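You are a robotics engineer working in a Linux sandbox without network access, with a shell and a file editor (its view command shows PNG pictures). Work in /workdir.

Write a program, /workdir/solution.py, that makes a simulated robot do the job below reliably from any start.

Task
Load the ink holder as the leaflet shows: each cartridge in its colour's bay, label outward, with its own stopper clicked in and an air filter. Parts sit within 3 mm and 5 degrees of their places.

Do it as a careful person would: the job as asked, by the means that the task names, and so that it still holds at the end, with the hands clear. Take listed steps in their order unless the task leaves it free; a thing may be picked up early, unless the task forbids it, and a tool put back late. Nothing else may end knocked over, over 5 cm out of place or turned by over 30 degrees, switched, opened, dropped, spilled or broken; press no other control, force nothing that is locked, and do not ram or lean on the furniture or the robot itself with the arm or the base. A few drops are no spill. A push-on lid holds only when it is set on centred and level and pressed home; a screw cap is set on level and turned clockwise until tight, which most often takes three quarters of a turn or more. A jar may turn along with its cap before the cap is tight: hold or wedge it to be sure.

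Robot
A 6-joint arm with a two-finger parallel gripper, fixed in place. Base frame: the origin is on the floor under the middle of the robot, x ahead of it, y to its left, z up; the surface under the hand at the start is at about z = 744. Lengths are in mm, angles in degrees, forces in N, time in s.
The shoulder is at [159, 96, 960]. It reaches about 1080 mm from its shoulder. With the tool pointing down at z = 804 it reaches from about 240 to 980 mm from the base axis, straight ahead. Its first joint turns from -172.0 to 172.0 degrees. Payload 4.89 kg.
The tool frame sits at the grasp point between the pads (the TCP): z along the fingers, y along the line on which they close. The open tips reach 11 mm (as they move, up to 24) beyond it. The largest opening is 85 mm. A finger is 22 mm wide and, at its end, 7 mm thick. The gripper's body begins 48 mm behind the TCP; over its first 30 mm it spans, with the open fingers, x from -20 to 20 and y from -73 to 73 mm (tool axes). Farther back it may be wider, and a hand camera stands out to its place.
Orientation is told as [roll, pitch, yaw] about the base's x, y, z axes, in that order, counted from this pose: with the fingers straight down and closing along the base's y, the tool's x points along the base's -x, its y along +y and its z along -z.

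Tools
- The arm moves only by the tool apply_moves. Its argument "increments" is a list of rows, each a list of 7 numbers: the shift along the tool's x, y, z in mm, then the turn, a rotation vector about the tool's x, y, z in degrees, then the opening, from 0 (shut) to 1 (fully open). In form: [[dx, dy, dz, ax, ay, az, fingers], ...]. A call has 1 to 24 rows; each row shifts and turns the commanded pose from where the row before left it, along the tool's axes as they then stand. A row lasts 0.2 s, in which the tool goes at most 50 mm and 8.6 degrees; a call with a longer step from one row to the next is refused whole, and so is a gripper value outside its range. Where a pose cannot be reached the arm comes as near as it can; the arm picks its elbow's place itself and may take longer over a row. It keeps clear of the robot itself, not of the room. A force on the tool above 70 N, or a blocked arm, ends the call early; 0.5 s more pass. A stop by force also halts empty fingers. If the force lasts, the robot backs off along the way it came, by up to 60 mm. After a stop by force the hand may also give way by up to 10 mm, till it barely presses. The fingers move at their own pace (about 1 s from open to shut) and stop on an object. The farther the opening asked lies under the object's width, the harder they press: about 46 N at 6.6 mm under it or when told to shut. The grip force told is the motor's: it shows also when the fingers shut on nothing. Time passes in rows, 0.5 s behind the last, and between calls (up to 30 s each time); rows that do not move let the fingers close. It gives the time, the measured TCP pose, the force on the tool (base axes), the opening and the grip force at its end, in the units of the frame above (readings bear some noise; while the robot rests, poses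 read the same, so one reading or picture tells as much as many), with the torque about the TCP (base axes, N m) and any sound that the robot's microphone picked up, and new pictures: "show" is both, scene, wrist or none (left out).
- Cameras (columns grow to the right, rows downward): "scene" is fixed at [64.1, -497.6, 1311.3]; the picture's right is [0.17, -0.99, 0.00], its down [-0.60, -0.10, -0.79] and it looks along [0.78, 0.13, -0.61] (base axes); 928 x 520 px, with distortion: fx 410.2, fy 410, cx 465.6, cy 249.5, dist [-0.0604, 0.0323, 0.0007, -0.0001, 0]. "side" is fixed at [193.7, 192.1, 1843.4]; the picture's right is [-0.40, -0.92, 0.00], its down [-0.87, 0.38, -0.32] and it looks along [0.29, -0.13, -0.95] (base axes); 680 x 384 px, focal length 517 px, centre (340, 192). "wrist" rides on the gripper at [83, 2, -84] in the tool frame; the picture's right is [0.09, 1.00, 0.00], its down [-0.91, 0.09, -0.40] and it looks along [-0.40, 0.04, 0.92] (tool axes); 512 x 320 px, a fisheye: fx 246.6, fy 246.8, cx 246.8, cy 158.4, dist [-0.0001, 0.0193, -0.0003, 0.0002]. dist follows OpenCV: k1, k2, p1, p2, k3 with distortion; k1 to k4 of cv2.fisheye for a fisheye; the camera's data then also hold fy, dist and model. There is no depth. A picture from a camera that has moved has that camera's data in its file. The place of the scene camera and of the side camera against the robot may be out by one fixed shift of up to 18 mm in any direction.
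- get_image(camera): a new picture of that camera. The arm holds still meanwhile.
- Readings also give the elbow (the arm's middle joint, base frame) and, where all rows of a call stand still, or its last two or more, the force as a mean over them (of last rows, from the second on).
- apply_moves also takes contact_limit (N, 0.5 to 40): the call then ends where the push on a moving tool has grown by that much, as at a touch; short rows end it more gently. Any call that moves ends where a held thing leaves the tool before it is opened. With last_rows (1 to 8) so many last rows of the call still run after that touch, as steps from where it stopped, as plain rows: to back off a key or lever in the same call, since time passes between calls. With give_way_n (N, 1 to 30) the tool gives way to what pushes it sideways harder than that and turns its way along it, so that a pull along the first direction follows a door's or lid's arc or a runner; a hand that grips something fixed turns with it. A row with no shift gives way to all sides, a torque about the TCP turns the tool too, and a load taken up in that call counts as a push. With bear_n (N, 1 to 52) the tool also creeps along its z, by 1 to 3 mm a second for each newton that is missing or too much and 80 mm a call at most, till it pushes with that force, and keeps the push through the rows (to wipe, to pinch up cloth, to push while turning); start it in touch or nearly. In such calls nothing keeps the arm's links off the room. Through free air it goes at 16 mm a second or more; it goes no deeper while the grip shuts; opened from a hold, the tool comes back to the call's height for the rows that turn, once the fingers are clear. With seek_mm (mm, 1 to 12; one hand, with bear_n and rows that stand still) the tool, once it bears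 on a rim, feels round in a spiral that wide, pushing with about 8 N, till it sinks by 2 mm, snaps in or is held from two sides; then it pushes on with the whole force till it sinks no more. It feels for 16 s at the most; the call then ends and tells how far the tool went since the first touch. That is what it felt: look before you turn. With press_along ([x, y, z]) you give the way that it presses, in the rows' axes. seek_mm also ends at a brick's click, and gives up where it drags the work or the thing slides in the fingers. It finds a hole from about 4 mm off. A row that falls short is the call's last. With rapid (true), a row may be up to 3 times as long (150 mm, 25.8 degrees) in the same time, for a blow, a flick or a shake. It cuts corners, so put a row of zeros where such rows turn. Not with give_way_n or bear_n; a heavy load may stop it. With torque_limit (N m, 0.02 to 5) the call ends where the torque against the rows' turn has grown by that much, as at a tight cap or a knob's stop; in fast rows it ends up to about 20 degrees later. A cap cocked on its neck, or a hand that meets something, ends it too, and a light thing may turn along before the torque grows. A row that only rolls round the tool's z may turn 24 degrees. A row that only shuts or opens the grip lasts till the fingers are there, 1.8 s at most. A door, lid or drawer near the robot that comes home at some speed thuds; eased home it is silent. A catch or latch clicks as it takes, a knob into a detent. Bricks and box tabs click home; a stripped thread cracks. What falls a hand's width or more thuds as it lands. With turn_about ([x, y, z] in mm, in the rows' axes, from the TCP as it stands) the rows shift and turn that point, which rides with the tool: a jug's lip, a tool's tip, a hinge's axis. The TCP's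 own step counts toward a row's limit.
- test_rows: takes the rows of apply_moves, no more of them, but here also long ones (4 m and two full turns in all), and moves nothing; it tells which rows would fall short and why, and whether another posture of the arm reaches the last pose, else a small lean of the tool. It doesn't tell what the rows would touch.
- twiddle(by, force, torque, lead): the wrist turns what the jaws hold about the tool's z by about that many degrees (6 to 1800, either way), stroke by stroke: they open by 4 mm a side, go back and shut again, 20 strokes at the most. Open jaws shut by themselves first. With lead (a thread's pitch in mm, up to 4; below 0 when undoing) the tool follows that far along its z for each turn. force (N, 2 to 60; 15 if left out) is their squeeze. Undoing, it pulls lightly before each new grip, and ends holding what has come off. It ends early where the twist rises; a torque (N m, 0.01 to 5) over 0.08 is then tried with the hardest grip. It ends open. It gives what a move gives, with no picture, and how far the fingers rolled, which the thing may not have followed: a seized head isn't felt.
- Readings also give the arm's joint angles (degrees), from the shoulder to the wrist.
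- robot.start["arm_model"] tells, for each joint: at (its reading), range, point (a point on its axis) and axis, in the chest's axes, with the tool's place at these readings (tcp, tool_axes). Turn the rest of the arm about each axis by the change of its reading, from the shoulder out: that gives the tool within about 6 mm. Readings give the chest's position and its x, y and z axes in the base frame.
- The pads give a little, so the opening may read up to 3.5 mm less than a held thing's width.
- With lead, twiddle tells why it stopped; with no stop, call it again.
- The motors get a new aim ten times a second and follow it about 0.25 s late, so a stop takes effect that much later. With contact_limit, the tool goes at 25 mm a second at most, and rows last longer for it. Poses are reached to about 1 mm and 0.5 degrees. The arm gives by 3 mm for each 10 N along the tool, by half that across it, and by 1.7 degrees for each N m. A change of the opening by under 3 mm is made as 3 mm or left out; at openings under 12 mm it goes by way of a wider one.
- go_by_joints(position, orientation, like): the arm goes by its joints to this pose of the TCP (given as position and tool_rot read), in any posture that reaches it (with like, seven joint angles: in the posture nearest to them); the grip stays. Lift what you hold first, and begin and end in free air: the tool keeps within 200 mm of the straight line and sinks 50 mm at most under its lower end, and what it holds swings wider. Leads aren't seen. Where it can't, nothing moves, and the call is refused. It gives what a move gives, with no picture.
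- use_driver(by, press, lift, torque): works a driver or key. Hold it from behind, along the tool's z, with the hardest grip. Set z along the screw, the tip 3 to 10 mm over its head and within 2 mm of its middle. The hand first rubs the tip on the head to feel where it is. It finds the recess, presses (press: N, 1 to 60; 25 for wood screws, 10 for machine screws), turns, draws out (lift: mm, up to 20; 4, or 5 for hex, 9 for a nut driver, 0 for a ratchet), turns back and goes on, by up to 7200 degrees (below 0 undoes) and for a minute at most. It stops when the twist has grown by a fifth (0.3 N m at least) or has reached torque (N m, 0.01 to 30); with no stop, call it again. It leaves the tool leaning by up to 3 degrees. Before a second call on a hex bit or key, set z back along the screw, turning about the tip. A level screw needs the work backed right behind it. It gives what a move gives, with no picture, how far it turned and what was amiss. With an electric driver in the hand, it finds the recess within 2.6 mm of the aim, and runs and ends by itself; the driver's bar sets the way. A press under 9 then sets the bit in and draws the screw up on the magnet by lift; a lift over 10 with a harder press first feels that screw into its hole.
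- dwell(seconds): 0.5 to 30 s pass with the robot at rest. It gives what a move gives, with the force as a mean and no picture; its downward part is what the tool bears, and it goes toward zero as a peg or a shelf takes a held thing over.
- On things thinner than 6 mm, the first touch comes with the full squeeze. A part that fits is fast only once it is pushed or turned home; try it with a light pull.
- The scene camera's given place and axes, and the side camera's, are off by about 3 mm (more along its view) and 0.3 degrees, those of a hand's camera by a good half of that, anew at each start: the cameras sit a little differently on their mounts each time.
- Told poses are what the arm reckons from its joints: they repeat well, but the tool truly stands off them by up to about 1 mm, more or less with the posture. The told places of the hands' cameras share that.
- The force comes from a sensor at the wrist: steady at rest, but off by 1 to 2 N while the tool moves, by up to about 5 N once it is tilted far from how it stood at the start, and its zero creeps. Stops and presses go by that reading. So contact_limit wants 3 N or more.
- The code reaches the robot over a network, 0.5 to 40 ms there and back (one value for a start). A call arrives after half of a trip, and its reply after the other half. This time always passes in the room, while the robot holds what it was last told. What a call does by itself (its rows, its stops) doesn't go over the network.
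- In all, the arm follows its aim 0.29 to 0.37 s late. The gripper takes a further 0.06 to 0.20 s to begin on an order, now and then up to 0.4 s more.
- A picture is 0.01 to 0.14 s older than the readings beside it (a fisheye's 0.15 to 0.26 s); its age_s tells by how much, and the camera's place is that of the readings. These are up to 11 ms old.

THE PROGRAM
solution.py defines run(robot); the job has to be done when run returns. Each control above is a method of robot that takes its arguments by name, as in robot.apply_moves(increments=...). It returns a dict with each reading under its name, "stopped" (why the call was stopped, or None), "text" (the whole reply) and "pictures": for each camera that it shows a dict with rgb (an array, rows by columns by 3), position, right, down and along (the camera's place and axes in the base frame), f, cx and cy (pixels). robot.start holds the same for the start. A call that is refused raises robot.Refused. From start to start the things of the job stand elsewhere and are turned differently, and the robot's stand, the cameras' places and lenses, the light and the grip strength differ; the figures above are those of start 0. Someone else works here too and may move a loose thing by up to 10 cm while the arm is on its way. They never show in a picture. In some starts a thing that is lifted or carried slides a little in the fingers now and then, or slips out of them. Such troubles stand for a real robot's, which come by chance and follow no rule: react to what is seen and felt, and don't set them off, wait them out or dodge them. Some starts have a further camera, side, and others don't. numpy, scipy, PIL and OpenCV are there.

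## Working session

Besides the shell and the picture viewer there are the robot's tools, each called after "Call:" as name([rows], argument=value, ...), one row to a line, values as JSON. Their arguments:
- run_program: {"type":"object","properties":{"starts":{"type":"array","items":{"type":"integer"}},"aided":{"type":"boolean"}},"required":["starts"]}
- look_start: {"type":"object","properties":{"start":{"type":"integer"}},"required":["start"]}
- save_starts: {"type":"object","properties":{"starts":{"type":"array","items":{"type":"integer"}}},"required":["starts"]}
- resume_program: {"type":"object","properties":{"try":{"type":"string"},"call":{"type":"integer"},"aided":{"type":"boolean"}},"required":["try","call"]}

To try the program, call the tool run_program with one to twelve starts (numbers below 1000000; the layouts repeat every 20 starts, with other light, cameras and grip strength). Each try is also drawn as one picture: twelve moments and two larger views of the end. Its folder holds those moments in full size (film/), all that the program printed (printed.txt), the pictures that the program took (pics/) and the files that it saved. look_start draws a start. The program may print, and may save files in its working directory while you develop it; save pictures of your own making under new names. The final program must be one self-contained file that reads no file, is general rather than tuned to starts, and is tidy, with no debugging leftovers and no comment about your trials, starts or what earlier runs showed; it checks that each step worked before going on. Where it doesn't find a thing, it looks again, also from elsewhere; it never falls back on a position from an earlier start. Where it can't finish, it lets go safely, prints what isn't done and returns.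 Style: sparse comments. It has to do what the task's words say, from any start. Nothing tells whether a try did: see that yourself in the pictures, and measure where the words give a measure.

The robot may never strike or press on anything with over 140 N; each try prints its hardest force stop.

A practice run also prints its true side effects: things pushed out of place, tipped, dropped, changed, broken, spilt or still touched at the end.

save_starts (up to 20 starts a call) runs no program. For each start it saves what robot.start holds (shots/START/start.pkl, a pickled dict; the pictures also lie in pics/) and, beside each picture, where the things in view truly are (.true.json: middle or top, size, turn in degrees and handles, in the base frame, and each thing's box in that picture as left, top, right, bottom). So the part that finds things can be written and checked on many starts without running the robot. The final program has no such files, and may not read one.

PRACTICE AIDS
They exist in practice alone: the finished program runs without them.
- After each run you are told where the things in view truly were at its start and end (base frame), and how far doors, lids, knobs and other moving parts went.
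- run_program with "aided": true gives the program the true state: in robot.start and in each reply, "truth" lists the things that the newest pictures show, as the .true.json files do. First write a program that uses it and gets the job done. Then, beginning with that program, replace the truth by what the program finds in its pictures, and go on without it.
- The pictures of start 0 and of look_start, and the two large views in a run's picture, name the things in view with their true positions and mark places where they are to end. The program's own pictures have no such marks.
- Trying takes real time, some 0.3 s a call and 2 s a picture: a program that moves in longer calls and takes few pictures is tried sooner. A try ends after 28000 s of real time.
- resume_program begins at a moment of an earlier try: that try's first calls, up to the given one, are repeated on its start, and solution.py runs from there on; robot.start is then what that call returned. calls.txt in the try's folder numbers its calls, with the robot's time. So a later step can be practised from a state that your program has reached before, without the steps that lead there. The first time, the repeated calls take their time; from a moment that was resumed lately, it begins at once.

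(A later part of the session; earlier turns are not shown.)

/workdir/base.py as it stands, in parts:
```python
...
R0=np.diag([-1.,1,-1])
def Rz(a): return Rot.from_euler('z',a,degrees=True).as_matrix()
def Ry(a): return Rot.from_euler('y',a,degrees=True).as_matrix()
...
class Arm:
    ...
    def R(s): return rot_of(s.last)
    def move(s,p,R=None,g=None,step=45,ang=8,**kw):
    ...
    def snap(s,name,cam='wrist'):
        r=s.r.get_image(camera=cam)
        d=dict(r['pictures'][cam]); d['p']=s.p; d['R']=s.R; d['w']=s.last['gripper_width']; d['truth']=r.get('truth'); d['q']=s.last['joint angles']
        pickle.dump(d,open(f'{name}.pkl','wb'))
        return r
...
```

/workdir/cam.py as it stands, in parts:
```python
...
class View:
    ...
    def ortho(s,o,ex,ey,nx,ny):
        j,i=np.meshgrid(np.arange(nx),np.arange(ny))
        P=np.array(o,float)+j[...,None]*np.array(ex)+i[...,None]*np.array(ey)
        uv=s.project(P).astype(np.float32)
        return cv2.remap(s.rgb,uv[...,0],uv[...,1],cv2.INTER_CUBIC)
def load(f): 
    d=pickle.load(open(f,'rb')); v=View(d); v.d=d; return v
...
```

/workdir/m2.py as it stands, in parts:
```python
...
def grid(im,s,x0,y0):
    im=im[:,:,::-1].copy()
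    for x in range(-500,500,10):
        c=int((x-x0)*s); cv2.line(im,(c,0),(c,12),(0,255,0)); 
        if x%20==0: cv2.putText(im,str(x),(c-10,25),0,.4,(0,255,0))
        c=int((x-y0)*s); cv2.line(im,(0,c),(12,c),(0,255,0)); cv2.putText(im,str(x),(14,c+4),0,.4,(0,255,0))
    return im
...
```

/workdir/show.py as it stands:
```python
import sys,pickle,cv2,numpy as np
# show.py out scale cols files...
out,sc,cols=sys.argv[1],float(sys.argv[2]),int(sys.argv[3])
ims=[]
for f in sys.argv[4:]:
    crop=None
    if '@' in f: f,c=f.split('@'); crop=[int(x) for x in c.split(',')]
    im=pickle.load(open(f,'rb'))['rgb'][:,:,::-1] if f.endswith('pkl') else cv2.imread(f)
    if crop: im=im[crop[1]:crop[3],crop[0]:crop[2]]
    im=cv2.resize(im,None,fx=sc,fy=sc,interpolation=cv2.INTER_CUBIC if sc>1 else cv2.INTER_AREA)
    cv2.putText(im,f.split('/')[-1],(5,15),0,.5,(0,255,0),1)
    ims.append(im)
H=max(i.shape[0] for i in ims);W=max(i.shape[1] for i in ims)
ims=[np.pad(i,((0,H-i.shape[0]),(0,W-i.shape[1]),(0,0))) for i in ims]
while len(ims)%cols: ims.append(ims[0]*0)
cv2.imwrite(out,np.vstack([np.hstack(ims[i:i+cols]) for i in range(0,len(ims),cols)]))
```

View /workdir/v/a.png

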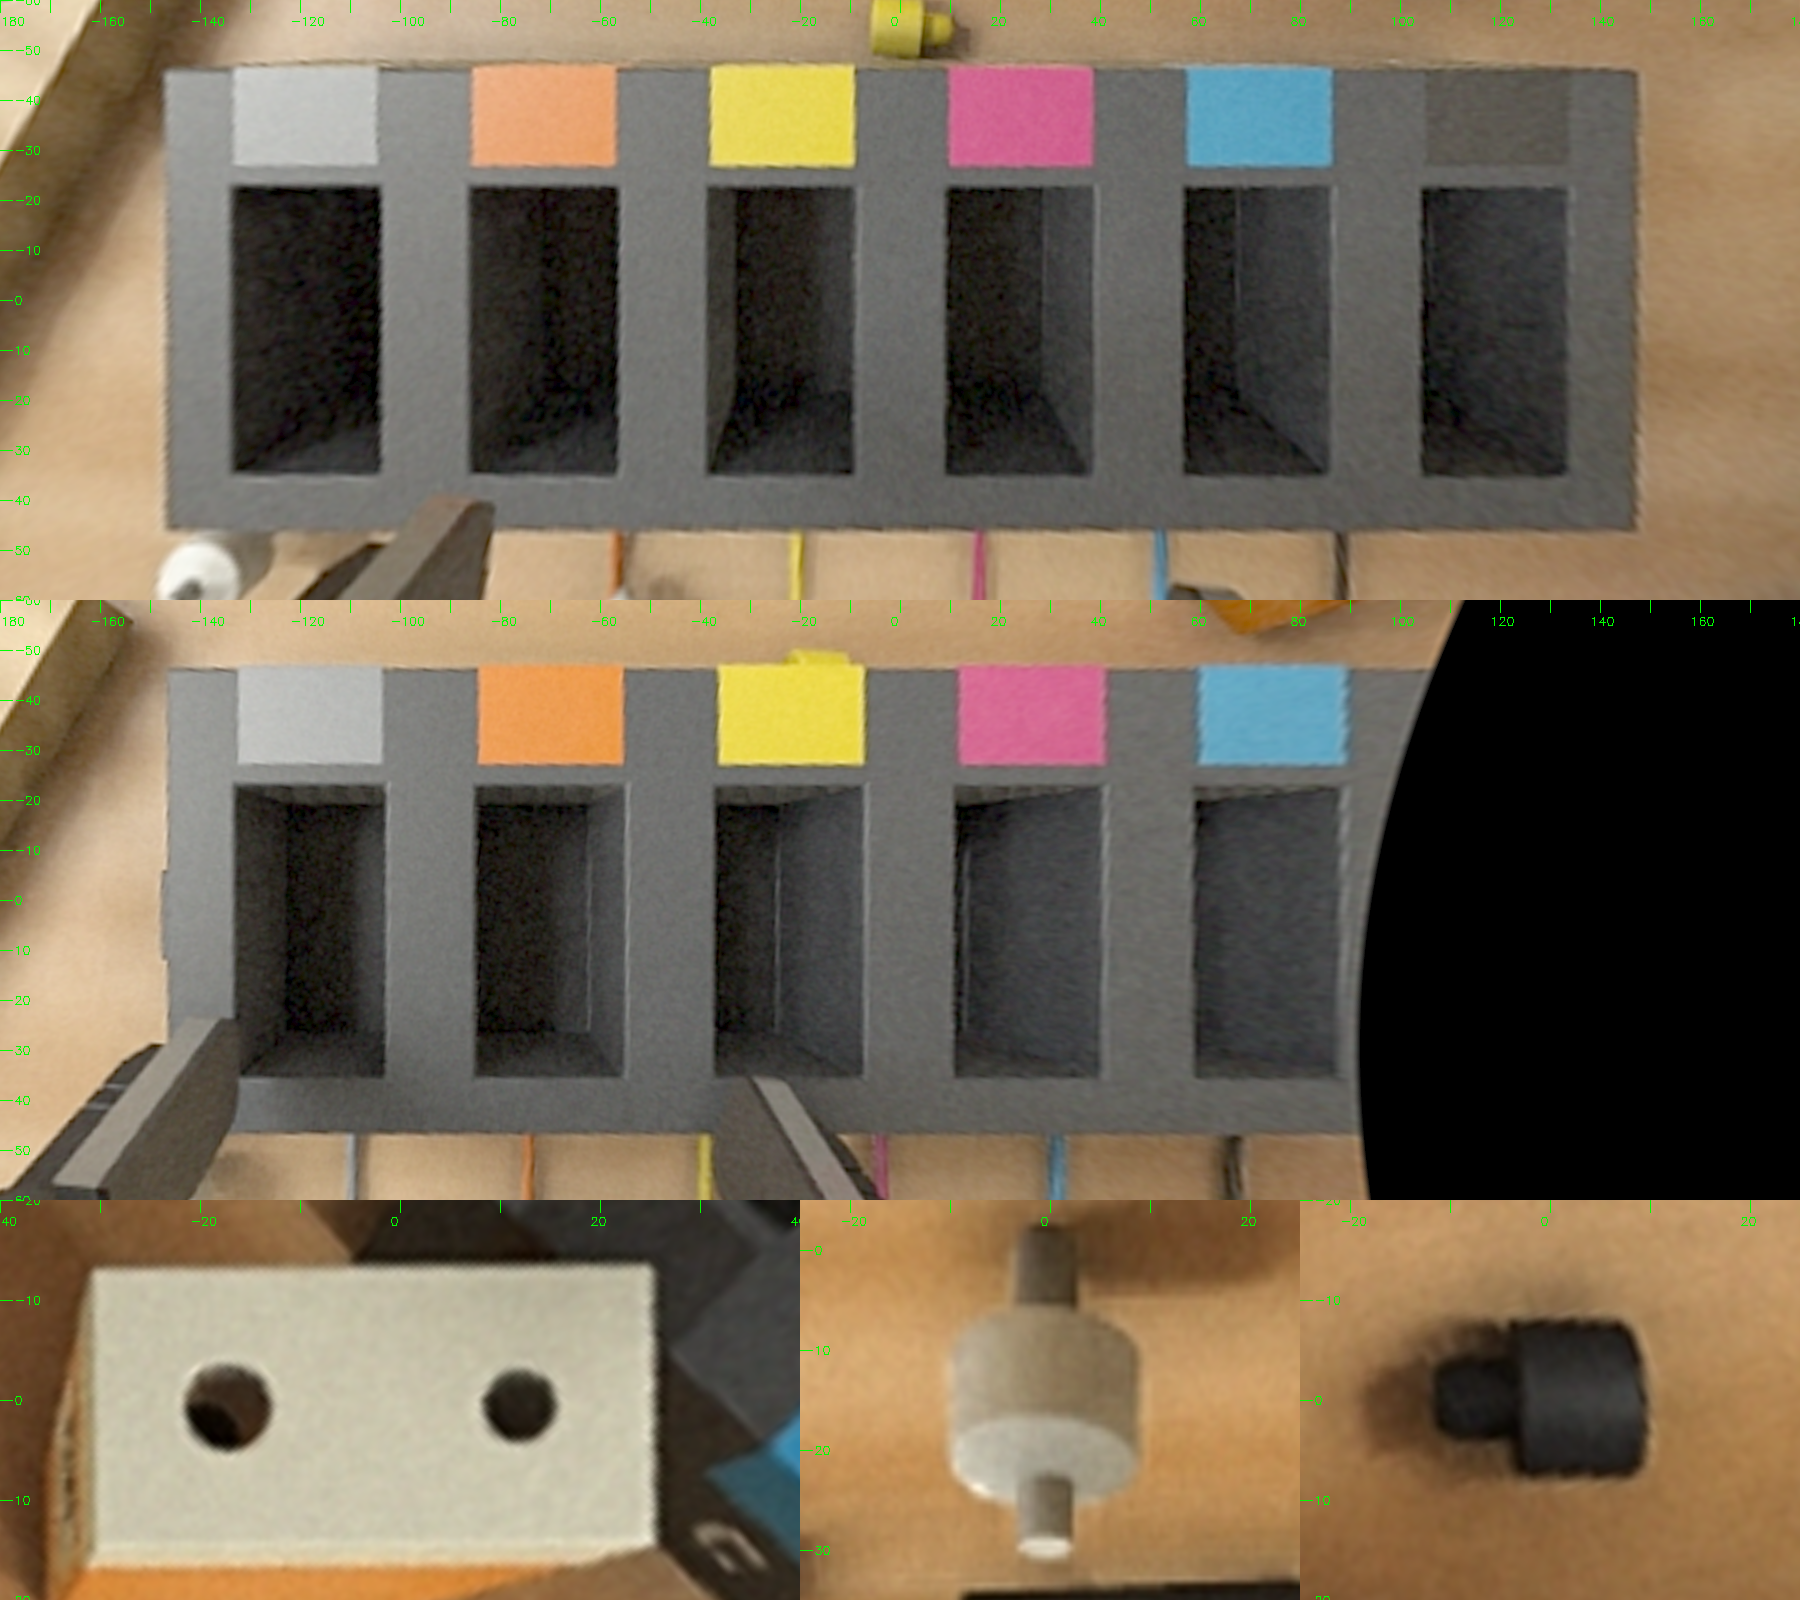

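Call:
save_starts(starts=[20,21,26,32,33,35,46,1006])

```text
shots/20: start.pkl, pics/000_scene.true.json, pics/000_wrist.true.json, pics/000_side.true.json
shots/21: start.pkl, pics/000_scene.true.json, pics/000_wrist.true.json, pics/000_side.true.json
shots/26: start.pkl, pics/000_scene.true.json, pics/000_wrist.true.json, pics/000_side.true.json
shots/32: start.pkl, pics/000_scene.true.json, pics/000_wrist.true.json, pics/000_side.true.json
shots/33: start.pkl, pics/000_scene.true.json, pics/000_wrist.true.json, pics/000_side.true.json
shots/35: start.pkl, pics/000_scene.true.json, pics/000_wrist.true.json, pics/000_side.true.json
shots/46: start.pkl, pics/000_scene.true.json, pics/000_wrist.true.json, pics/000_side.true.json
shots/1006: start.pkl, pics/000_scene.true.json, pics/000_wrist.true.json, pics/000_side.true.json
```

```bash
cd /workdir
python3 - <<'E'
import json,glob
for s in (6,26,46,1006,0,20,1,21):
    th={}
    for f in glob.glob(f'shots/{s}/pics/*.true.json'):
        for t in json.load(open(f))['things']: th[(t['name'],tuple(t['centre']))]=t
    print(s,[(t['name'][:3],[int(x) for x in t['centre']],int(t['yaw']),t['tilt']) for k,t in sorted(th.items())][4:11],{tuple(t['size']) for t in th.values()})
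E
cat base.py > solution.py; cat >> solution.py <<'E'
def run(robot):
    a=Arm(robot)
    def pr(t,r=None):
        if r is not None: a.last=r
        r=a.last
        extra=[l for l in r['text'].split('\n') if l.split(':')[0] not in ('clock','position','tool_rot','contact_force','moment','gripper_width','grip_force','joint angles','elbow','chest position','chest axes',"joints allow a turn about the tool's z of")]
        print(t,r['position'],r['tool_rot'],r['contact_force'],r['gripper_width'],r['grip_force'],r['stopped'],extra)
    def tr(n,name,near):
        r=a.snap(n)
        for t in r['truth']:
            if name in t['name'] and np.linalg.norm(np.array(t['centre'])-near)<80: print('   ',t['name'],t['centre'],t['yaw'],t['tilt'])
    def go(p,R=None,g=None): a.move(p,R,g); a.move(p,R)
    def grip(w): a.g=w/85; pr('grip',robot.apply_moves(increments=[[0,0,0,0,0,0,w/85]]))
    H=lambda x,y,z: np.array([611.9,121.5,740])+Rz(6.5)@[x,y,z]
    a.move([503,237,950],Rz(-41)@R0,g=50/85)
    print(robot.test_rows(increments=[[0,0,50,0,0,0,1]]))
    print(robot.test_rows(increments=[[-600,0,50,0,0,0,1]]))
    go([503,237,880],Rz(-41)@R0); go([503,237,838],Rz(-41)@R0); grip(0); tr('g0','orange',a.p)
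    a.move([503,237,950]); R=Rz(6.5)@R0; y=-71.25
    go(H(6,y,200),R); go(H(6,y,98+45+5),R); pr('above'); tr('g1','orange',a.p)
    a.move(H(6,y,98+12-3),R,contact_limit=10); pr('in'); tr('g2','orange',a.p)
    pr('bear',robot.apply_moves(increments=[[0,0,0,0,0,0,0]]*6,bear_n=30)); tr('g3','orange',a.p)
    grip(38); a.move(H(6,y,200),R); tr('g4','orange',H(6,y,60))
    a.move([490,-10,940],R,g=35/85); go([490,-10,810],R); go([490,-10,740+13+24],R); grip(0); tr('g5','filter',a.p)
    a.move([490,-10,940],R); go(H(20.5,y,200),R); go(H(20.5,y,107+37+4),R); pr('above'); tr('g6','filter',a.p)
    a.move(H(20.5,y,107+37-14),R,contact_limit=5,step=2); pr('in'); tr('g7','filter',a.p)
    pr('seek',robot.apply_moves(increments=[[0,0,0,0,0,0,0]]*6,bear_n=15,seek_mm=4)); tr('g8','filter',a.p)
    grip(30); a.move(H(20.5,y,200),R); tr('g9','filter',H(20.5,y,110))
    Rp=Rz(106)@Ry(-20)@R0
    c=np.array([511,153,747.5]); s=Rz(106)@[1,0,0]
    A=c-14*s; A[2]=741
    p=A-Rp@[11,0,24]; print('Rp x',Rp[:,0],Rp[:,2],s)
    off=Rp.T@(c-p); print(off)
    A=c-14*s-4*s; A[2]=741
    p=A-Rp@[11,0,24]; off=Rp.T@(c-p)
    a.move(p+[0,0,180],Rp,g=28/85); go(p+[0,0,20],Rp); tr('k0','black st',c); a.move(p-[0,0,4],Rp,contact_limit=4,step=2); pr('touch'); print(p)
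    a.move(a.p+[0,0,1.5],Rp); pr('up'); grip(0); tr('k1','black st',c)
    a.move(p+[0,0,200],Rp); tr('k2','black st',a.p)
    Ri=Rz(186.5)@Ry(70)@R0
    print(Ri)
    pr('joints',robot.go_by_joints(position=list(H(-8.5,y,180)-Ri@off),orientation=list(Rot.from_matrix(Ri@R0).as_euler('xyz',degrees=True)))); print(a.last['joint angles'])
    tr('k3','black st',a.p); a.snap('k4','scene'); a.snap('k5','side')
E
```

```text
6 [('air', [770, -93, 755], 5, 0), ('air', [798, -196, 755], -32, 0), ('bla', [433, 446, 787], 77, 0), ('bla', [511, 153, 747], -74, 91), ('cya', [679, 403, 787], 124, 0), ('cya', [715, -232, 747], -41, 91), ('gre', [584, 589, 787], -24, 0)] {(19.0, 19.0, 31.0), (28.0, 56.0, 95.0), (15.0, 15.0, 20.0)}
26 [('air', [770, -93, 755], 5, 0), ('air', [798, -196, 755], -32, 0), ('bla', [433, 446, 787], 77, 0), ('bla', [511, 153, 747], -74, 91), ('cya', [679, 403, 787], 124, 0), ('cya', [715, -232, 747], -41, 91), ('gre', [584, 589, 787], -24, 0)] {(19.0, 19.0, 31.0), (28.0, 56.0, 95.0), (15.0, 15.0, 20.0)}
46 [('air', [770, -93, 755], 5, 0), ('air', [798, -196, 755], -32, 0), ('bla', [433, 446, 787], 77, 0), ('bla', [511, 153, 747], -74, 91), ('cya', [679, 403, 787], 124, 0), ('cya', [715, -232, 747], -41, 91), ('gre', [584, 589, 787], -24, 0)] {(19.0, 19.0, 31.0), (28.0, 56.0, 95.0), (15.0, 15.0, 20.0)}
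1006 [('air', [770, -93, 755], 5, 0), ('air', [798, -196, 755], -32, 0), ('bla', [433, 446, 787], 77, 0), ('bla', [511, 153, 747], -74, 91), ('cya', [679, 403, 787], 124, 0), ('cya', [715, -232, 747], -41, 91), ('gre', [584, 589, 787], -24, 0)] {(19.0, 19.0, 31.0), (28.0, 56.0, 95.0), (15.0, 15.0, 20.0)}
0 [('air', [643, -577, 760], 111, 0), ('air', [731, -160, 754], 81, 91), ('bla', [398, -54, 792], -179, 0), ('bla', [456, -105, 752], 102, 91), ('cya', [553, 124, 792], 72, 0), ('cya', [418, -383, 752], -139, 91), ('gre', [568, 283, 792], -11, 0)] {(19.0, 19.0, 31.0), (28.0, 56.0, 95.0), (15.0, 15.0, 20.0)}
20 [('air', [643, -577, 760], 111, 0), ('air', [736, -167, 756], -12, 129), ('bla', [398, -54, 792], -179, 0), ('bla', [456, -105, 752], 102, 91), ('cya', [553, 124, 792], 72, 0), ('cya', [418, -383, 752], -139, 91), ('gre', [568, 283, 792], -11, 0)] {(19.0, 19.0, 31.0), (28.0, 56.0, 95.0), (15.0, 15.0, 20.0)}
1 [('air', [894, 27, 756], -71, 0), ('air', [896, -166, 756], -4, 0), ('bla', [604, 126, 788], -15, 0), ('bla', [767, -186, 748], -129, 91), ('cya', [845, 437, 788], -178, 0), ('cya', [745, 61, 760], 11, 91), ('gre', [731, 571, 788], 34, 0)] {(19.0, 19.0, 31.0), (28.0, 56.0, 95.0), (15.0, 15.0, 20.0)}
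21 [('air', [894, 27, 756], -71, 0), ('air', [896, -166, 756], -4, 0), ('bla', [604, 127, 788], -15, 0), ('bla', [767, -186, 748], -129, 91), ('cya', [845, 437, 788], -178, 0), ('cya', [744, 61, 760], 13, 91), ('gre', [731, 572, 788], 34, 0)] {(19.0, 19.0, 31.0), (28.0, 56.0, 95.0), (15.0, 15.0, 20.0)}
```

Call:
run_program(starts=[6], aided=true)

```text
start 6: the program crashed; ended at 67 s after 53 calls; force stops 0; side effects: ink black stopper is still touched; picture: runs/006_start6/film.png
truly, at the start (base frame, mm): black ink cartridge middle [433.0, 446.0, 787.0], turned 77.0 degrees; air filter middle [770.0, -93.0, 755.0], turned 5.0 degrees; cyan ink cartridge middle [679.0, 403.0, 787.0], turned 124.0 degrees; air filter middle [721.0, 72.0, 749.0], turned -60.0 degrees; magenta ink cartridge middle [735.0, 352.0, 787.0], turned -152.0 degrees; air filter middle [705.0, -28.0, 755.0], turned -21.0 degrees; yellow ink cartridge middle [748.0, 242.0, 787.0], turned -11.0 degrees; air filter middle [490.0, -10.0, 755.0], turned -94.0 degrees; orange ink cartridge middle [503.0, 237.0, 787.0], turned -131.0 degrees; air filter middle [798.0, -196.0, 755.0], turned -32.0 degrees; grey ink cartridge middle [584.0, 589.0, 787.0], turned -24.0 degrees; air filter middle [495.0, 80.0, 755.0], turned 52.0 degrees; black stopper middle [511.0, 153.0, 747.0], turned -74.0 degrees; cyan stopper middle [715.0, -232.0, 747.0], turned -41.0 degrees; magenta stopper middle [725.0, -270.0, 747.0], turned -87.0 degrees; yellow stopper middle [559.0, 120.0, 747.0], turned -87.0 degrees
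truly, at the end (base frame, mm): black ink cartridge middle [433.0, 446.0, 787.0], turned 77.0 degrees; air filter middle [770.0, -93.0, 755.0], turned 5.0 degrees; cyan ink cartridge middle [679.0, 403.0, 787.0], turned 124.0 degrees; air filter middle [721.0, 72.0, 749.0], turned -60.0 degrees; magenta ink cartridge middle [735.0, 352.0, 787.0], turned -152.0 degrees; air filter middle [705.0, -28.0, 755.0], turned -21.0 degrees; yellow ink cartridge middle [748.0, 242.0, 787.0], turned -11.0 degrees; air filter middle [463.0, 138.0, 750.0], turned 42.0 degrees; orange ink cartridge middle [640.0, 53.0, 809.0], turned -83.0 degrees; air filter middle [798.0, -196.0, 755.0], turned -32.0 degrees; grey ink cartridge middle [584.0, 589.0, 787.0], turned -24.0 degrees; air filter middle [495.0, 80.0, 755.0], turned 52.0 degrees; black stopper middle [511.0, 153.0, 948.0], turned -131.0 degrees; cyan stopper middle [715.0, -232.0, 747.0], turned -41.0 degrees; magenta stopper middle [725.0, -270.0, 747.0], turned -87.0 degrees; yellow stopper middle [559.0, 120.0, 747.0], turned -87.0 degrees
'mean force: [0.05, 0.53, 0.62]']
Rp x [ 0.25901439 -0.90329052 -0.34202014] [-0.09427353  0.32877086 -0.93969262] [-0.27563736  0.9612617   0.        ]
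[-4.37882762e+00  6.56793863e-14  2.26802800e+01]
    black stopper [511.0, 153.0, 747.0] -74.0 91
STOP clock: 63.1
position: [515.3, 137.3, 766.4]
tool_rot: [0.1, -20.3, 105.9]
contact_force: [-0.1, 0.3, 0.9]
moment: [-0.09, -0.03, 0.0]
gripper_width: 27.7
grip_force: 0.1
joint angles: [-9.4, 23.5, 0.0, 126.7, 141.1, 71.7, -116.8]
elbow: [228.9, -21.1, 1350.0]
joints allow a turn about the tool's z of: [290.0, -50.0]
chest position: [-0.0, 0.1, 960.1]
chest axes: [[1.0, 0.0, 0.0], [0.0, 1.0, 0.0], [0.0, 0.0, 1.0]]
stopped in row 12: the force on the tool changed by as much as was asked; the commanded pose now lies on the row's line, as far along as the tool got
touch [515.3, 137.3, 766.4] [0.1, -20.3, 105.9] [-0.1, 0.3, 0.9] 27.7 0.1 stopped in row 12: the force on the tool changed by as much as was asked; the commanded pose now lies on the row's line, as far along as the tool got ["stopped in row 12: the force on the tool changed by as much as was asked; the commanded pose now lies on the row's line, as far along as the tool got"]
[515.37487879 137.74298451 767.31484448]
up [514.9, 137.4, 767.5] [0.0, -19.9, 106.0] [0.1, 0.9, 0.3] 27.7 0.0 None []
grip [514.9, 137.4, 767.5] [-0.1, -19.9, 106.0] [-0.1, 0.8, 0.0] 14.4 41.2 None ['mean force: [0.04, 0.92, -0.06]']
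    black stopper [510.0, 153.0, 747.0] -136.0 91
    black stopper [511.0, 153.0, 948.0] -132.0 92
[[ 0.33982159  0.11320321  0.93365214]
 [ 0.03871778 -0.99357186  0.10637622]
 [ 0.93969262  0.         -0.34202014]]
Traceback (most recent call last):
  File "solution.py", line 79, in run
    pr('joints',robot.go_by_joints(position=list(H(-8.5,y,180)-Ri@off),orientation=list(Rot.from_matrix(Ri@R0).as_euler('xyz',degrees=True)))); print(a.last['joint angles'])
                ~~~~~~~~~~~~~~~~~~^^^^^^^^^^^^^^^^^^^^^^^^^^^^^^^^^^^^^^^^^^^^^^^^^^^^^^^^^^^^^^^^^^^^^^^^^^^^^^^^^^^^^^^^^^^^^^^^^^^^^^^^^^^
Refused: it found no way there; nothing moved
```

```bash
cd /workdir; cd runs/006_start6; grep -v -E '^(position|tool_rot|contact_f|moment|gripper_w|grip_f|joint|elbow|chest)' printed.txt | head -34 | cut -c1-420; python3 ../../show.py ../../v/a.png 1.2 3 g0.pkl g3.pkl g4.pkl g5.pkl g6.pkl g9.pkl k0.pkl k1.pkl k2.pkl
```

```text
{'stopped': None, 'text': 'every row is in reach', 'every row is in reach': '', 'truth': [{'name': 'black ink cartridge', 'centre': [433.0, 446.0, 787.0], 'size': [28.0, 56.0, 95.0], 'yaw': 77.0, 'tilt': 0, 'foot_top_z': [740.0, 835.0]}, {'name': 'air filter', 'centre': [770.0, -93.0, 755.0], 'size': [19.0, 19.0, 31.0], 'yaw': 5.0, 'tilt': 0, 'foot_top_z': [740.0, 771.0]}, {'name': 'cyan ink cartridge', 'centre': [67
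{'stopped': None, 'text': 'every row is in reach', 'every row is in reach': '', 'truth': [{'name': 'black ink cartridge', 'centre': [433.0, 446.0, 787.0], 'size': [28.0, 56.0, 95.0], 'yaw': 77.0, 'tilt': 0, 'foot_top_z': [740.0, 835.0]}, {'name': 'air filter', 'centre': [770.0, -93.0, 755.0], 'size': [19.0, 19.0, 31.0], 'yaw': 5.0, 'tilt': 0, 'foot_top_z': [740.0, 771.0]}, {'name': 'cyan ink cartridge', 'centre': [67
grip [503.6, 236.7, 837.5] [0.0, 0.0, -41.0] [-0.4, 0.5, 1.2] 28.1 42.1 None ['mean force: [-0.14, 0.02, 1.07]']
    orange ink cartridge [503.0, 237.0, 788.0] -131.0 0
above [626.1, 51.4, 888.2] [-0.1, 0.0, 6.8] [-0.4, -0.3, -0.5] 28.1 41.8 None []
    orange ink cartridge [625.0, 51.0, 838.0] -83.0 0
STOP clock: 14.3
stopped in row 1: the force on the tool changed by as much as was asked; the commanded pose now lies on the row's line, as far along as the tool got
in [626.5, 50.9, 883.0] [0.0, -0.1, 6.3] [0.2, 0.3, 0.2] 28.1 41.5 stopped in row 1: the force on the tool changed by as much as was asked; the commanded pose now lies on the row's line, as far along as the tool got ["stopped in row 1: the force on the tool changed by as much as was asked; the commanded pose now lies on the row's line, as far along as the tool got"]
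    orange ink cartridge [625.0, 50.0, 833.0] -84.0 1
bear [627.5, 52.0, 881.9] [-0.1, -0.4, 6.7] [-1.3, 1.8, 28.6] 28.1 42.1 None ['mean force: [-2.24, 2.92, 22.7]']
    orange ink cartridge [626.0, 51.0, 833.0] -83.0 2
grip [627.5, 52.0, 881.9] [-0.1, -0.4, 6.8] [-0.7, 0.4, 0.5] 38.2 0.1 None ['mean force: [-0.78, 0.53, 0.58]']
    orange ink cartridge [640.0, 54.0, 809.0] -84.0 64
grip [490.0, -10.4, 776.9] [0.2, -0.1, 6.7] [-0.3, 0.8, 0.1] 18.7 42.0 None ['mean force: [-0.48, 0.82, 0.41]']
    air filter [490.0, -11.0, 756.0] -93.0 1
above [641.0, 53.4, 887.5] [0.1, 0.2, 6.3] [-0.3, 0.5, 0.4] 18.7 42.1 None []
    air filter [641.0, 53.0, 866.0] -94.0 1
STOP clock: 34.0
stopped in row 8: the force on the tool changed by as much as was asked; the commanded pose now lies on the row's line, as far along as the tool got
in [640.2, 53.2, 878.7] [0.4, -0.2, 6.3] [0.4, 0.4, 0.0] 18.7 41.3 stopped in row 8: the force on the tool changed by as much as was asked; the commanded pose now lies on the row's line, as far along as the tool got ["stopped in row 8: the force on the tool changed by as much as was asked; the commanded pose now lies on the row's line, as far along as the tool got"]
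    air filter [640.0, 53.0, 857.0] -94.0 1
seek [643.9, 55.1, 878.2] [0.1, 0.1, 6.3] [-1.7, 0.5, 7.9] 18.7 41.9 None ['mean force: [-2.2, -0.13, 8.37]', 'the tool went since the first touch: [3.7, 1.8, -0.6]']
    air filter [644.0, 54.0, 857.0] -93.0 7
grip [643.6, 55.1, 878.1] [0.2, 0.1, 6.3] [0.4, 0.5, 0.0] 30.4 0.0 None ['mean force: [0.05, 0.53, 0.62]']
Rp x [ 0.25901439 -0.90329052 -0.34202014] [-0.09427353  0.32877086 -0.93969262] [-0.27563736  0.9612617   0.        ]
[-4.37882762e+00  6.56793863e-14  2.26802800e+01]
    black stopper [511.0, 153.0, 747.0] -74.0 91
STOP clock: 63.1
stopped in row 12: the force on the tool changed by as much as was asked; the commanded pose now lies on the row's line, as far along as the tool got
touch [515.3, 137.3, 766.4] [0.1, -20.3, 105.9] [-0.1, 0.3, 0.9] 27.7 0.1 stopped in row 12: the force on the tool changed by as much as was asked; the commanded pose now lies on the row's line, as far along as the tool got ["stopped in row 12: the force on the tool changed by as much as was asked; the commanded pose now lies on the row's line, as far along as the tool got"]
[515.37487879 137.74298451 767.31484448]
up [514.9, 137.4, 767.5] [0.0, -19.9, 106.0] [0.1, 0.9, 0.3] 27.7 0.0 None []
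grip [514.9, 137.4, 767.5] [-0.1, -19.9, 106.0] [-0.1, 0.8, 0.0] 14.4 41.2 None ['mean force: [0.04, 0.92, -0.06]']
```

View /workdir/v/a.png

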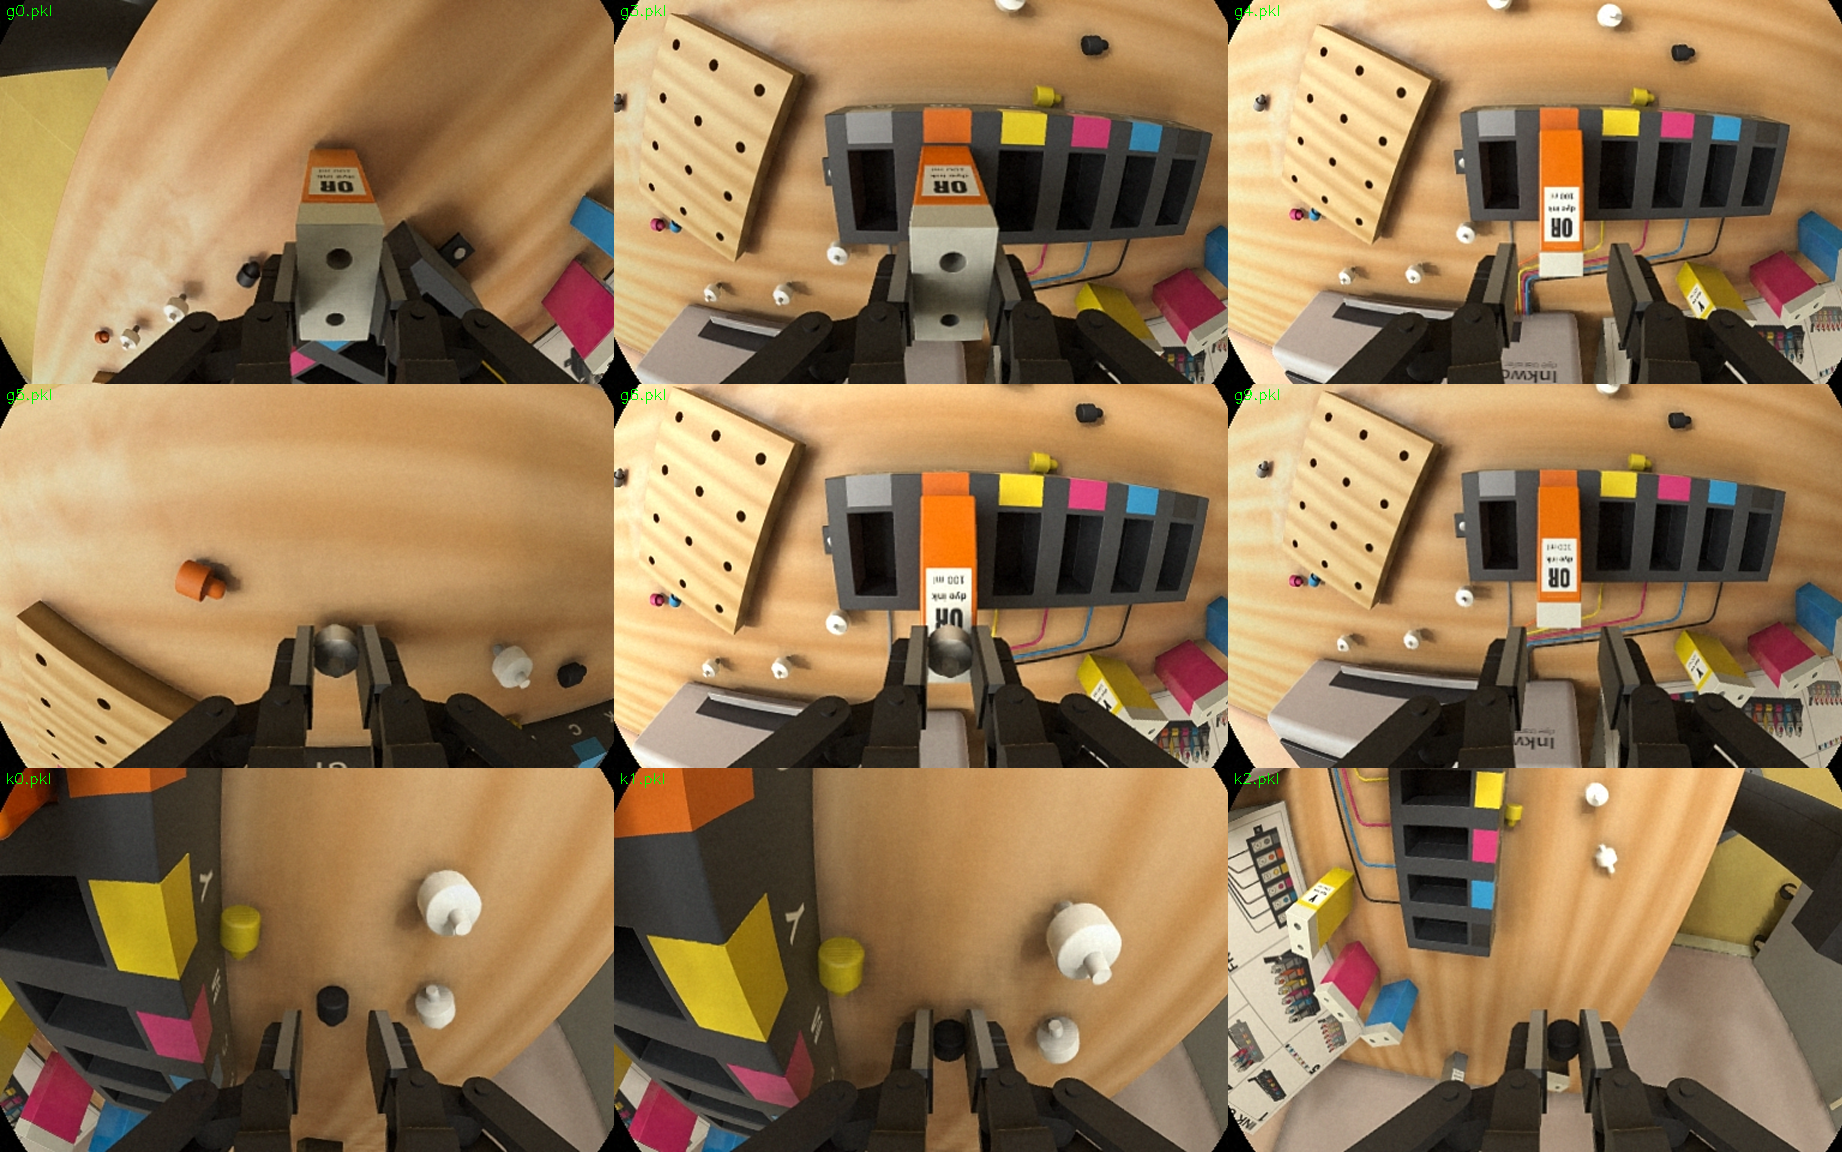

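```bash
cd /workdir; mkdir -p src; cat > src/a_geom.py <<'E'
"""Loads the ink holder as the leaflet shows: cartridges, then air filters, then stoppers."""
import itertools

import cv2
import numpy as np
from scipy import ndimage
from scipy.optimize import least_squares, linear_sum_assignment, minimize
from scipy.spatial.transform import Rotation

UP = np.array([0.0, 0.0, 1.0])
DOWNWARD = np.diag([-1.0, 1.0, -1.0])
COLOURS = ("black", "cyan", "magenta", "yellow", "orange", "grey")

# Holder frame: origin on the table under its middle, x to its back, y to the left.
HOLDER = np.array([92.0, 293.0, 45.5])
BAY = np.array([58.0, 30.0])
BAY_X = 6.0
BAY_Y = 47.5 * (2.5 - np.arange(6))
BAY_FLOOR = 12.0
TAB = np.array([20.0, 29.0])
TAB_X = -36.5

# Cartridge frame: origin in the middle of its top, label towards -x.
CARTRIDGE = np.array([56.0, 28.0, 95.0])
PORT_X = {"stopper": -14.5, "filter": 14.5}
PORT_RADIUS = {"stopper": 4.35, "filter": 3.6}


def turn(axis, degrees):
    return Rotation.from_euler(axis, degrees, degrees=True).as_matrix()


def from_rotvec(degrees):
    return cv2.Rodrigues(np.radians(np.asarray(degrees, float)))[0]


def to_rotvec(matrix):
    return Rotation.from_matrix(matrix).as_rotvec(degrees=True)


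def unit(v):
    v = np.asarray(v, float)
    return v / (np.linalg.norm(v, axis=-1, keepdims=True) + 1e-12)


def length(v):
    return np.linalg.norm(v, axis=-1)


def heading(v):
    return float(np.degrees(np.arctan2(v[1], v[0])))


def wrap(degrees):
    return (degrees + 180.0) % 360.0 - 180.0


def angle_between(a, b):
    return float(np.degrees(np.arccos(np.clip(unit(a) @ unit(b), -1, 1))))


def lattice(*axes):
    return np.stack(np.meshgrid(*axes, indexing="ij"), -1).reshape(-1, len(axes)).astype(float)


class Pose:
    def __init__(self, p=(0, 0, 0), R=np.eye(3)):
        self.p, self.R = np.array(p, float), np.array(R, float)

    def __call__(self, points):
        return np.asarray(points, float) @ self.R.T + self.p

    def __matmul__(self, other):
        return Pose(self(other.p), self.R @ other.R)

    def local(self, points):
        return (np.asarray(points, float) - self.p) @ self.R

    def inverse(self):
        return Pose(-self.p @ self.R, self.R.T)

    def shifted(self, by):
        return Pose(self.p + by, self.R)

    def at_height(self, z):
        return Pose([self.p[0], self.p[1], z], self.R)


class View:
    """A picture of the hand's fisheye camera, with the camera's pose."""

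    def __init__(self, picture, tool, mount, opening):
        self.rgb = picture["rgb"].astype(np.float32)
        self.tool, self.opening = tool, opening
        self.pose = tool @ mount
        self.focal = np.array([picture["f"], picture["fy"]])
        self.centre = np.array([picture["cx"], picture["cy"]])
        self.dist = picture["dist"]

    def stretch(self, angle):
        k, square = self.dist, angle * angle
        return 1 + square * (k[0] + square * (k[1] + square * (k[2] + square * k[3])))

    def project(self, points):
        q = self.pose.local(points)
        across = np.hypot(q[..., 0], q[..., 1]) + 1e-9
        angle = np.arctan2(across, q[..., 2])
        return q[..., :2] * (angle * self.stretch(angle) / across)[..., None] * self.focal + self.centre

    def ray(self, pixels):
        m = (np.asarray(pixels, float) - self.centre) / self.focal
        angle = bent = length(m) + 1e-9
        for _ in range(6):
            angle = bent / self.stretch(angle)
        q = np.concatenate([m * (np.sin(angle) / bent)[..., None], np.cos(angle)[..., None]], -1)
        return q @ self.pose.R.T

    def on_plane(self, pixels, z):
        ray = self.ray(pixels)
        return self.pose.p + ray * ((z - self.pose.p[2]) / np.minimum(ray[..., 2], -0.02))[..., None]

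    def inside(self, pixels, margin=3):
        size = np.array(self.rgb.shape[1::-1])
        framed = np.all((pixels > margin) & (pixels < size - 1 - margin), -1)
        return framed & (length((pixels - self.centre) / self.focal) < 1.0)


def sample(image, pixels):
    flat = np.asarray(pixels, np.float32).reshape(-1, 2)
    count = len(flat)
    flat = np.pad(flat, ((0, -count % 512), (0, 0))).reshape(-1, 512, 2)
    out = cv2.remap(image, flat, None, cv2.INTER_LINEAR, borderMode=cv2.BORDER_REPLICATE)
    return out.reshape(-1, *image.shape[2:])[:count].reshape(*np.shape(pixels)[:-1], *image.shape[2:])
E
cat > t_hold.py <<'E'
exec(open('src/a_geom.py').read())
import pickle,cam,time
def spot_holder(view,z):
    step=3.0
    x=np.arange(-60,60.1,step)[:,None]; y=np.arange(-162,162.1,step)[None,:]
    off=np.abs(y[...,None]-BAY_Y).min(-1)
    T=np.full((x.size,y.size),0.8,np.float32)
    T[(abs(x)<HOLDER[0]/2)&(abs(y)<HOLDER[1]/2)]=0.3
    T[(abs(x-BAY_X)<BAY[0]/2)&(off<BAY[1]/2)]=0.1
    T[(abs(x-TAB_X)<TAB[0]/2)&(off<TAB[1]/2)]=0.7
    def prep(im):
        im=np.log(im+0.03); return cv2.GaussianBlur(im,(0,0),1)-0.7*cv2.GaussianBlur(im,(0,0),7)
    T=prep(T)
    best=(-1,)
    g=np.arange(-510,510,step); grid=lattice(g,g,[0]).reshape(len(g),len(g),3)
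    for yaw in range(-60,61,3):
        fr=Pose([650,50,z],turn('z',yaw))
        px=view.project(fr(grid))
        im=prep(sample(view.rgb.max(-1).astype(np.float32)/255,px))
        sc=cv2.matchTemplate(im,T,cv2.TM_CCOEFF_NORMED)
        i,j=np.unravel_index(sc.argmax(),sc.shape)
        if sc[i,j]>best[0]: best=(sc[i,j],fr(grid[i+x.size//2,j+y.size//2]).round()[:2],yaw)
    return best
for s in range(20):
    d=pickle.load(open(f'shots/{s}/start.pkl','rb'))
    print(s,*['%s %.2f %s %d |'%(c,*spot_holder(cam.View(d['pictures'][c]),785)) for c in ('side','scene','wrist')])
E
time python3 t_hold.py
```

```text
0 side 0.81 [564. -99.] -3 | scene 0.81 [558. -98.] -3 | wrist 0.82 [564. -96.] -3 |
1 side 0.82 [726. 188.] 6 | scene 0.82 [720. 187.] 6 | wrist 0.66 [730. 179.] 6 |
2 side 0.86 [619. -32.] -3 | scene 0.81 [621. -36.] -3 | wrist 0.77 [616. -23.] -3 |
3 side 0.86 [603. -19.] 3 | scene 0.81 [603. -34.] 3 | wrist 0.75 [612. -33.] 3 |
4 side 0.76 [691. -78.] -3 | scene 0.73 [682. -87.] -3 | wrist 0.68 [694. -93.] -3 |
5 side 0.81 [652.  11.] 3 | scene 0.85 [649.  20.] 3 | wrist 0.81 [661.  18.] 3 |
6 side 0.84 [611. 136.] 6 | scene 0.82 [613. 140.] 6 | wrist 0.58 [609. 121.] 6 |
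7 side 0.87 [680.  -6.] 3 | scene 0.83 [677.  -6.] 3 | wrist 0.71 [684. -17.] 3 |
8 side 0.80 [ 670. -168.] 3 | scene 0.84 [ 667. -165.] 3 | wrist 0.84 [ 662. -175.] 3 |
9 side 0.83 [737.  26.] 6 | scene 0.80 [729.  19.] 6 | wrist 0.55 [385. 309.] 6 |
10 side 0.79 [648. 101.] 6 | scene 0.80 [654. 102.] 6 | wrist 0.70 [641. 110.] 3 |
11 side 0.83 [ 700. -130.] -6 | scene 0.80 [ 697. -139.] -6 | wrist 0.70 [ 703. -137.] -6 |
12 side 0.86 [722.  47.] 0 | scene 0.82 [722.  59.] 0 | wrist 0.59 [392.  44.] 0 |
13 side 0.82 [754.  79.] 3 | scene 0.73 [748.  73.] 3 | wrist 0.74 [739.  79.] 3 |
14 side 0.83 [ 747. -102.] -3 | scene 0.80 [ 726. -110.] -3 | wrist 0.58 [419. -52.] -3 |
15 side 0.82 [717. -56.] -3 | scene 0.76 [707. -73.] -3 | wrist 0.78 [710. -35.] -6 |
16 side 0.57 [299. 110.] -3 | scene 0.79 [595. -31.] -3 | wrist 0.83 [611. -22.] 0 |
17 side 0.86 [581.  54.] -3 | scene 0.79 [575.  45.] -3 | wrist 0.74 [563.  61.] -3 |
18 side 0.87 [713. -82.] 0 | scene 0.83 [719. -82.] 0 | wrist 0.85 [722. -85.] 0 |
19 side 0.87 [647.  26.] -6 | scene 0.84 [659.  19.] -6 | wrist 0.83 [652.  14.] -6 |
real	0m36.014s
user	0m35.625s
sys	0m1.209s
```

```bash
cd /workdir; cat >> cam.py <<'E'
def grid(im,s,x0,y0,d=10):
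    im=im[:,:,::-1].copy()
    for x in range(-1000,1000,d):
        c=int((x-x0)*s); cv2.line(im,(c,0),(c,12),(0,255,0)); 
        if x%(2*d)==0: cv2.putText(im,str(x),(c-10,25),0,.4,(0,255,0))
        c=int((x-y0)*s); cv2.line(im,(0,c),(12,c),(0,255,0)); cv2.putText(im,str(x),(14,c+4),0,.4,(0,255,0))
    for x in range(-1000,1000,d):
        for y in range(-1000,1000,d):
            c,r=int((x-x0)*s),int((y-y0)*s)
            if 0<=c<im.shape[1] and 0<=r<im.shape[0]: im[r,c]=(0,255,0)
    return im
E
cat > m3.py <<'E'
from cam import *
L=lambda n:load(f'runs/003_start6/{n}.pkl')
def o(v,org,ex,ey,s,W,H,x0,y0):
    p,R=v.d['p'],v.d['R']; ex=np.array(ex);ey=np.array(ey)
    im=v.ortho(p+R@(np.array(org)+ex*x0+ey*y0),R@ex/s,R@ey/s,W,H)
    return grid((255*(im/255)**.5).astype(np.uint8),s,x0,y0)
a=np.hstack([o(L('a3'),[11,0,0],[0,1,0],[0,0,1],7,900,650,-64,-60),o(L('a0'),[11,0,0],[0,1,0],[0,0,1],6,900,650,-75,-70)])
b=np.hstack([o(L('s5'),[0,0,0],[1,0,0],[0,0,1],3,600,700,-80,-190),o(L('s4'),[0,0,0],[0,1,0],[0,0,1],3,600,700,-100,-190),o(L('s3'),[0,0,0],[0,1,0],[0,0,1],3,600,700,-100,-190)])
cv2.imwrite('v/a.png',np.vstack([a,b]))
E
python3 m3.py
```

```text
(no output)
```

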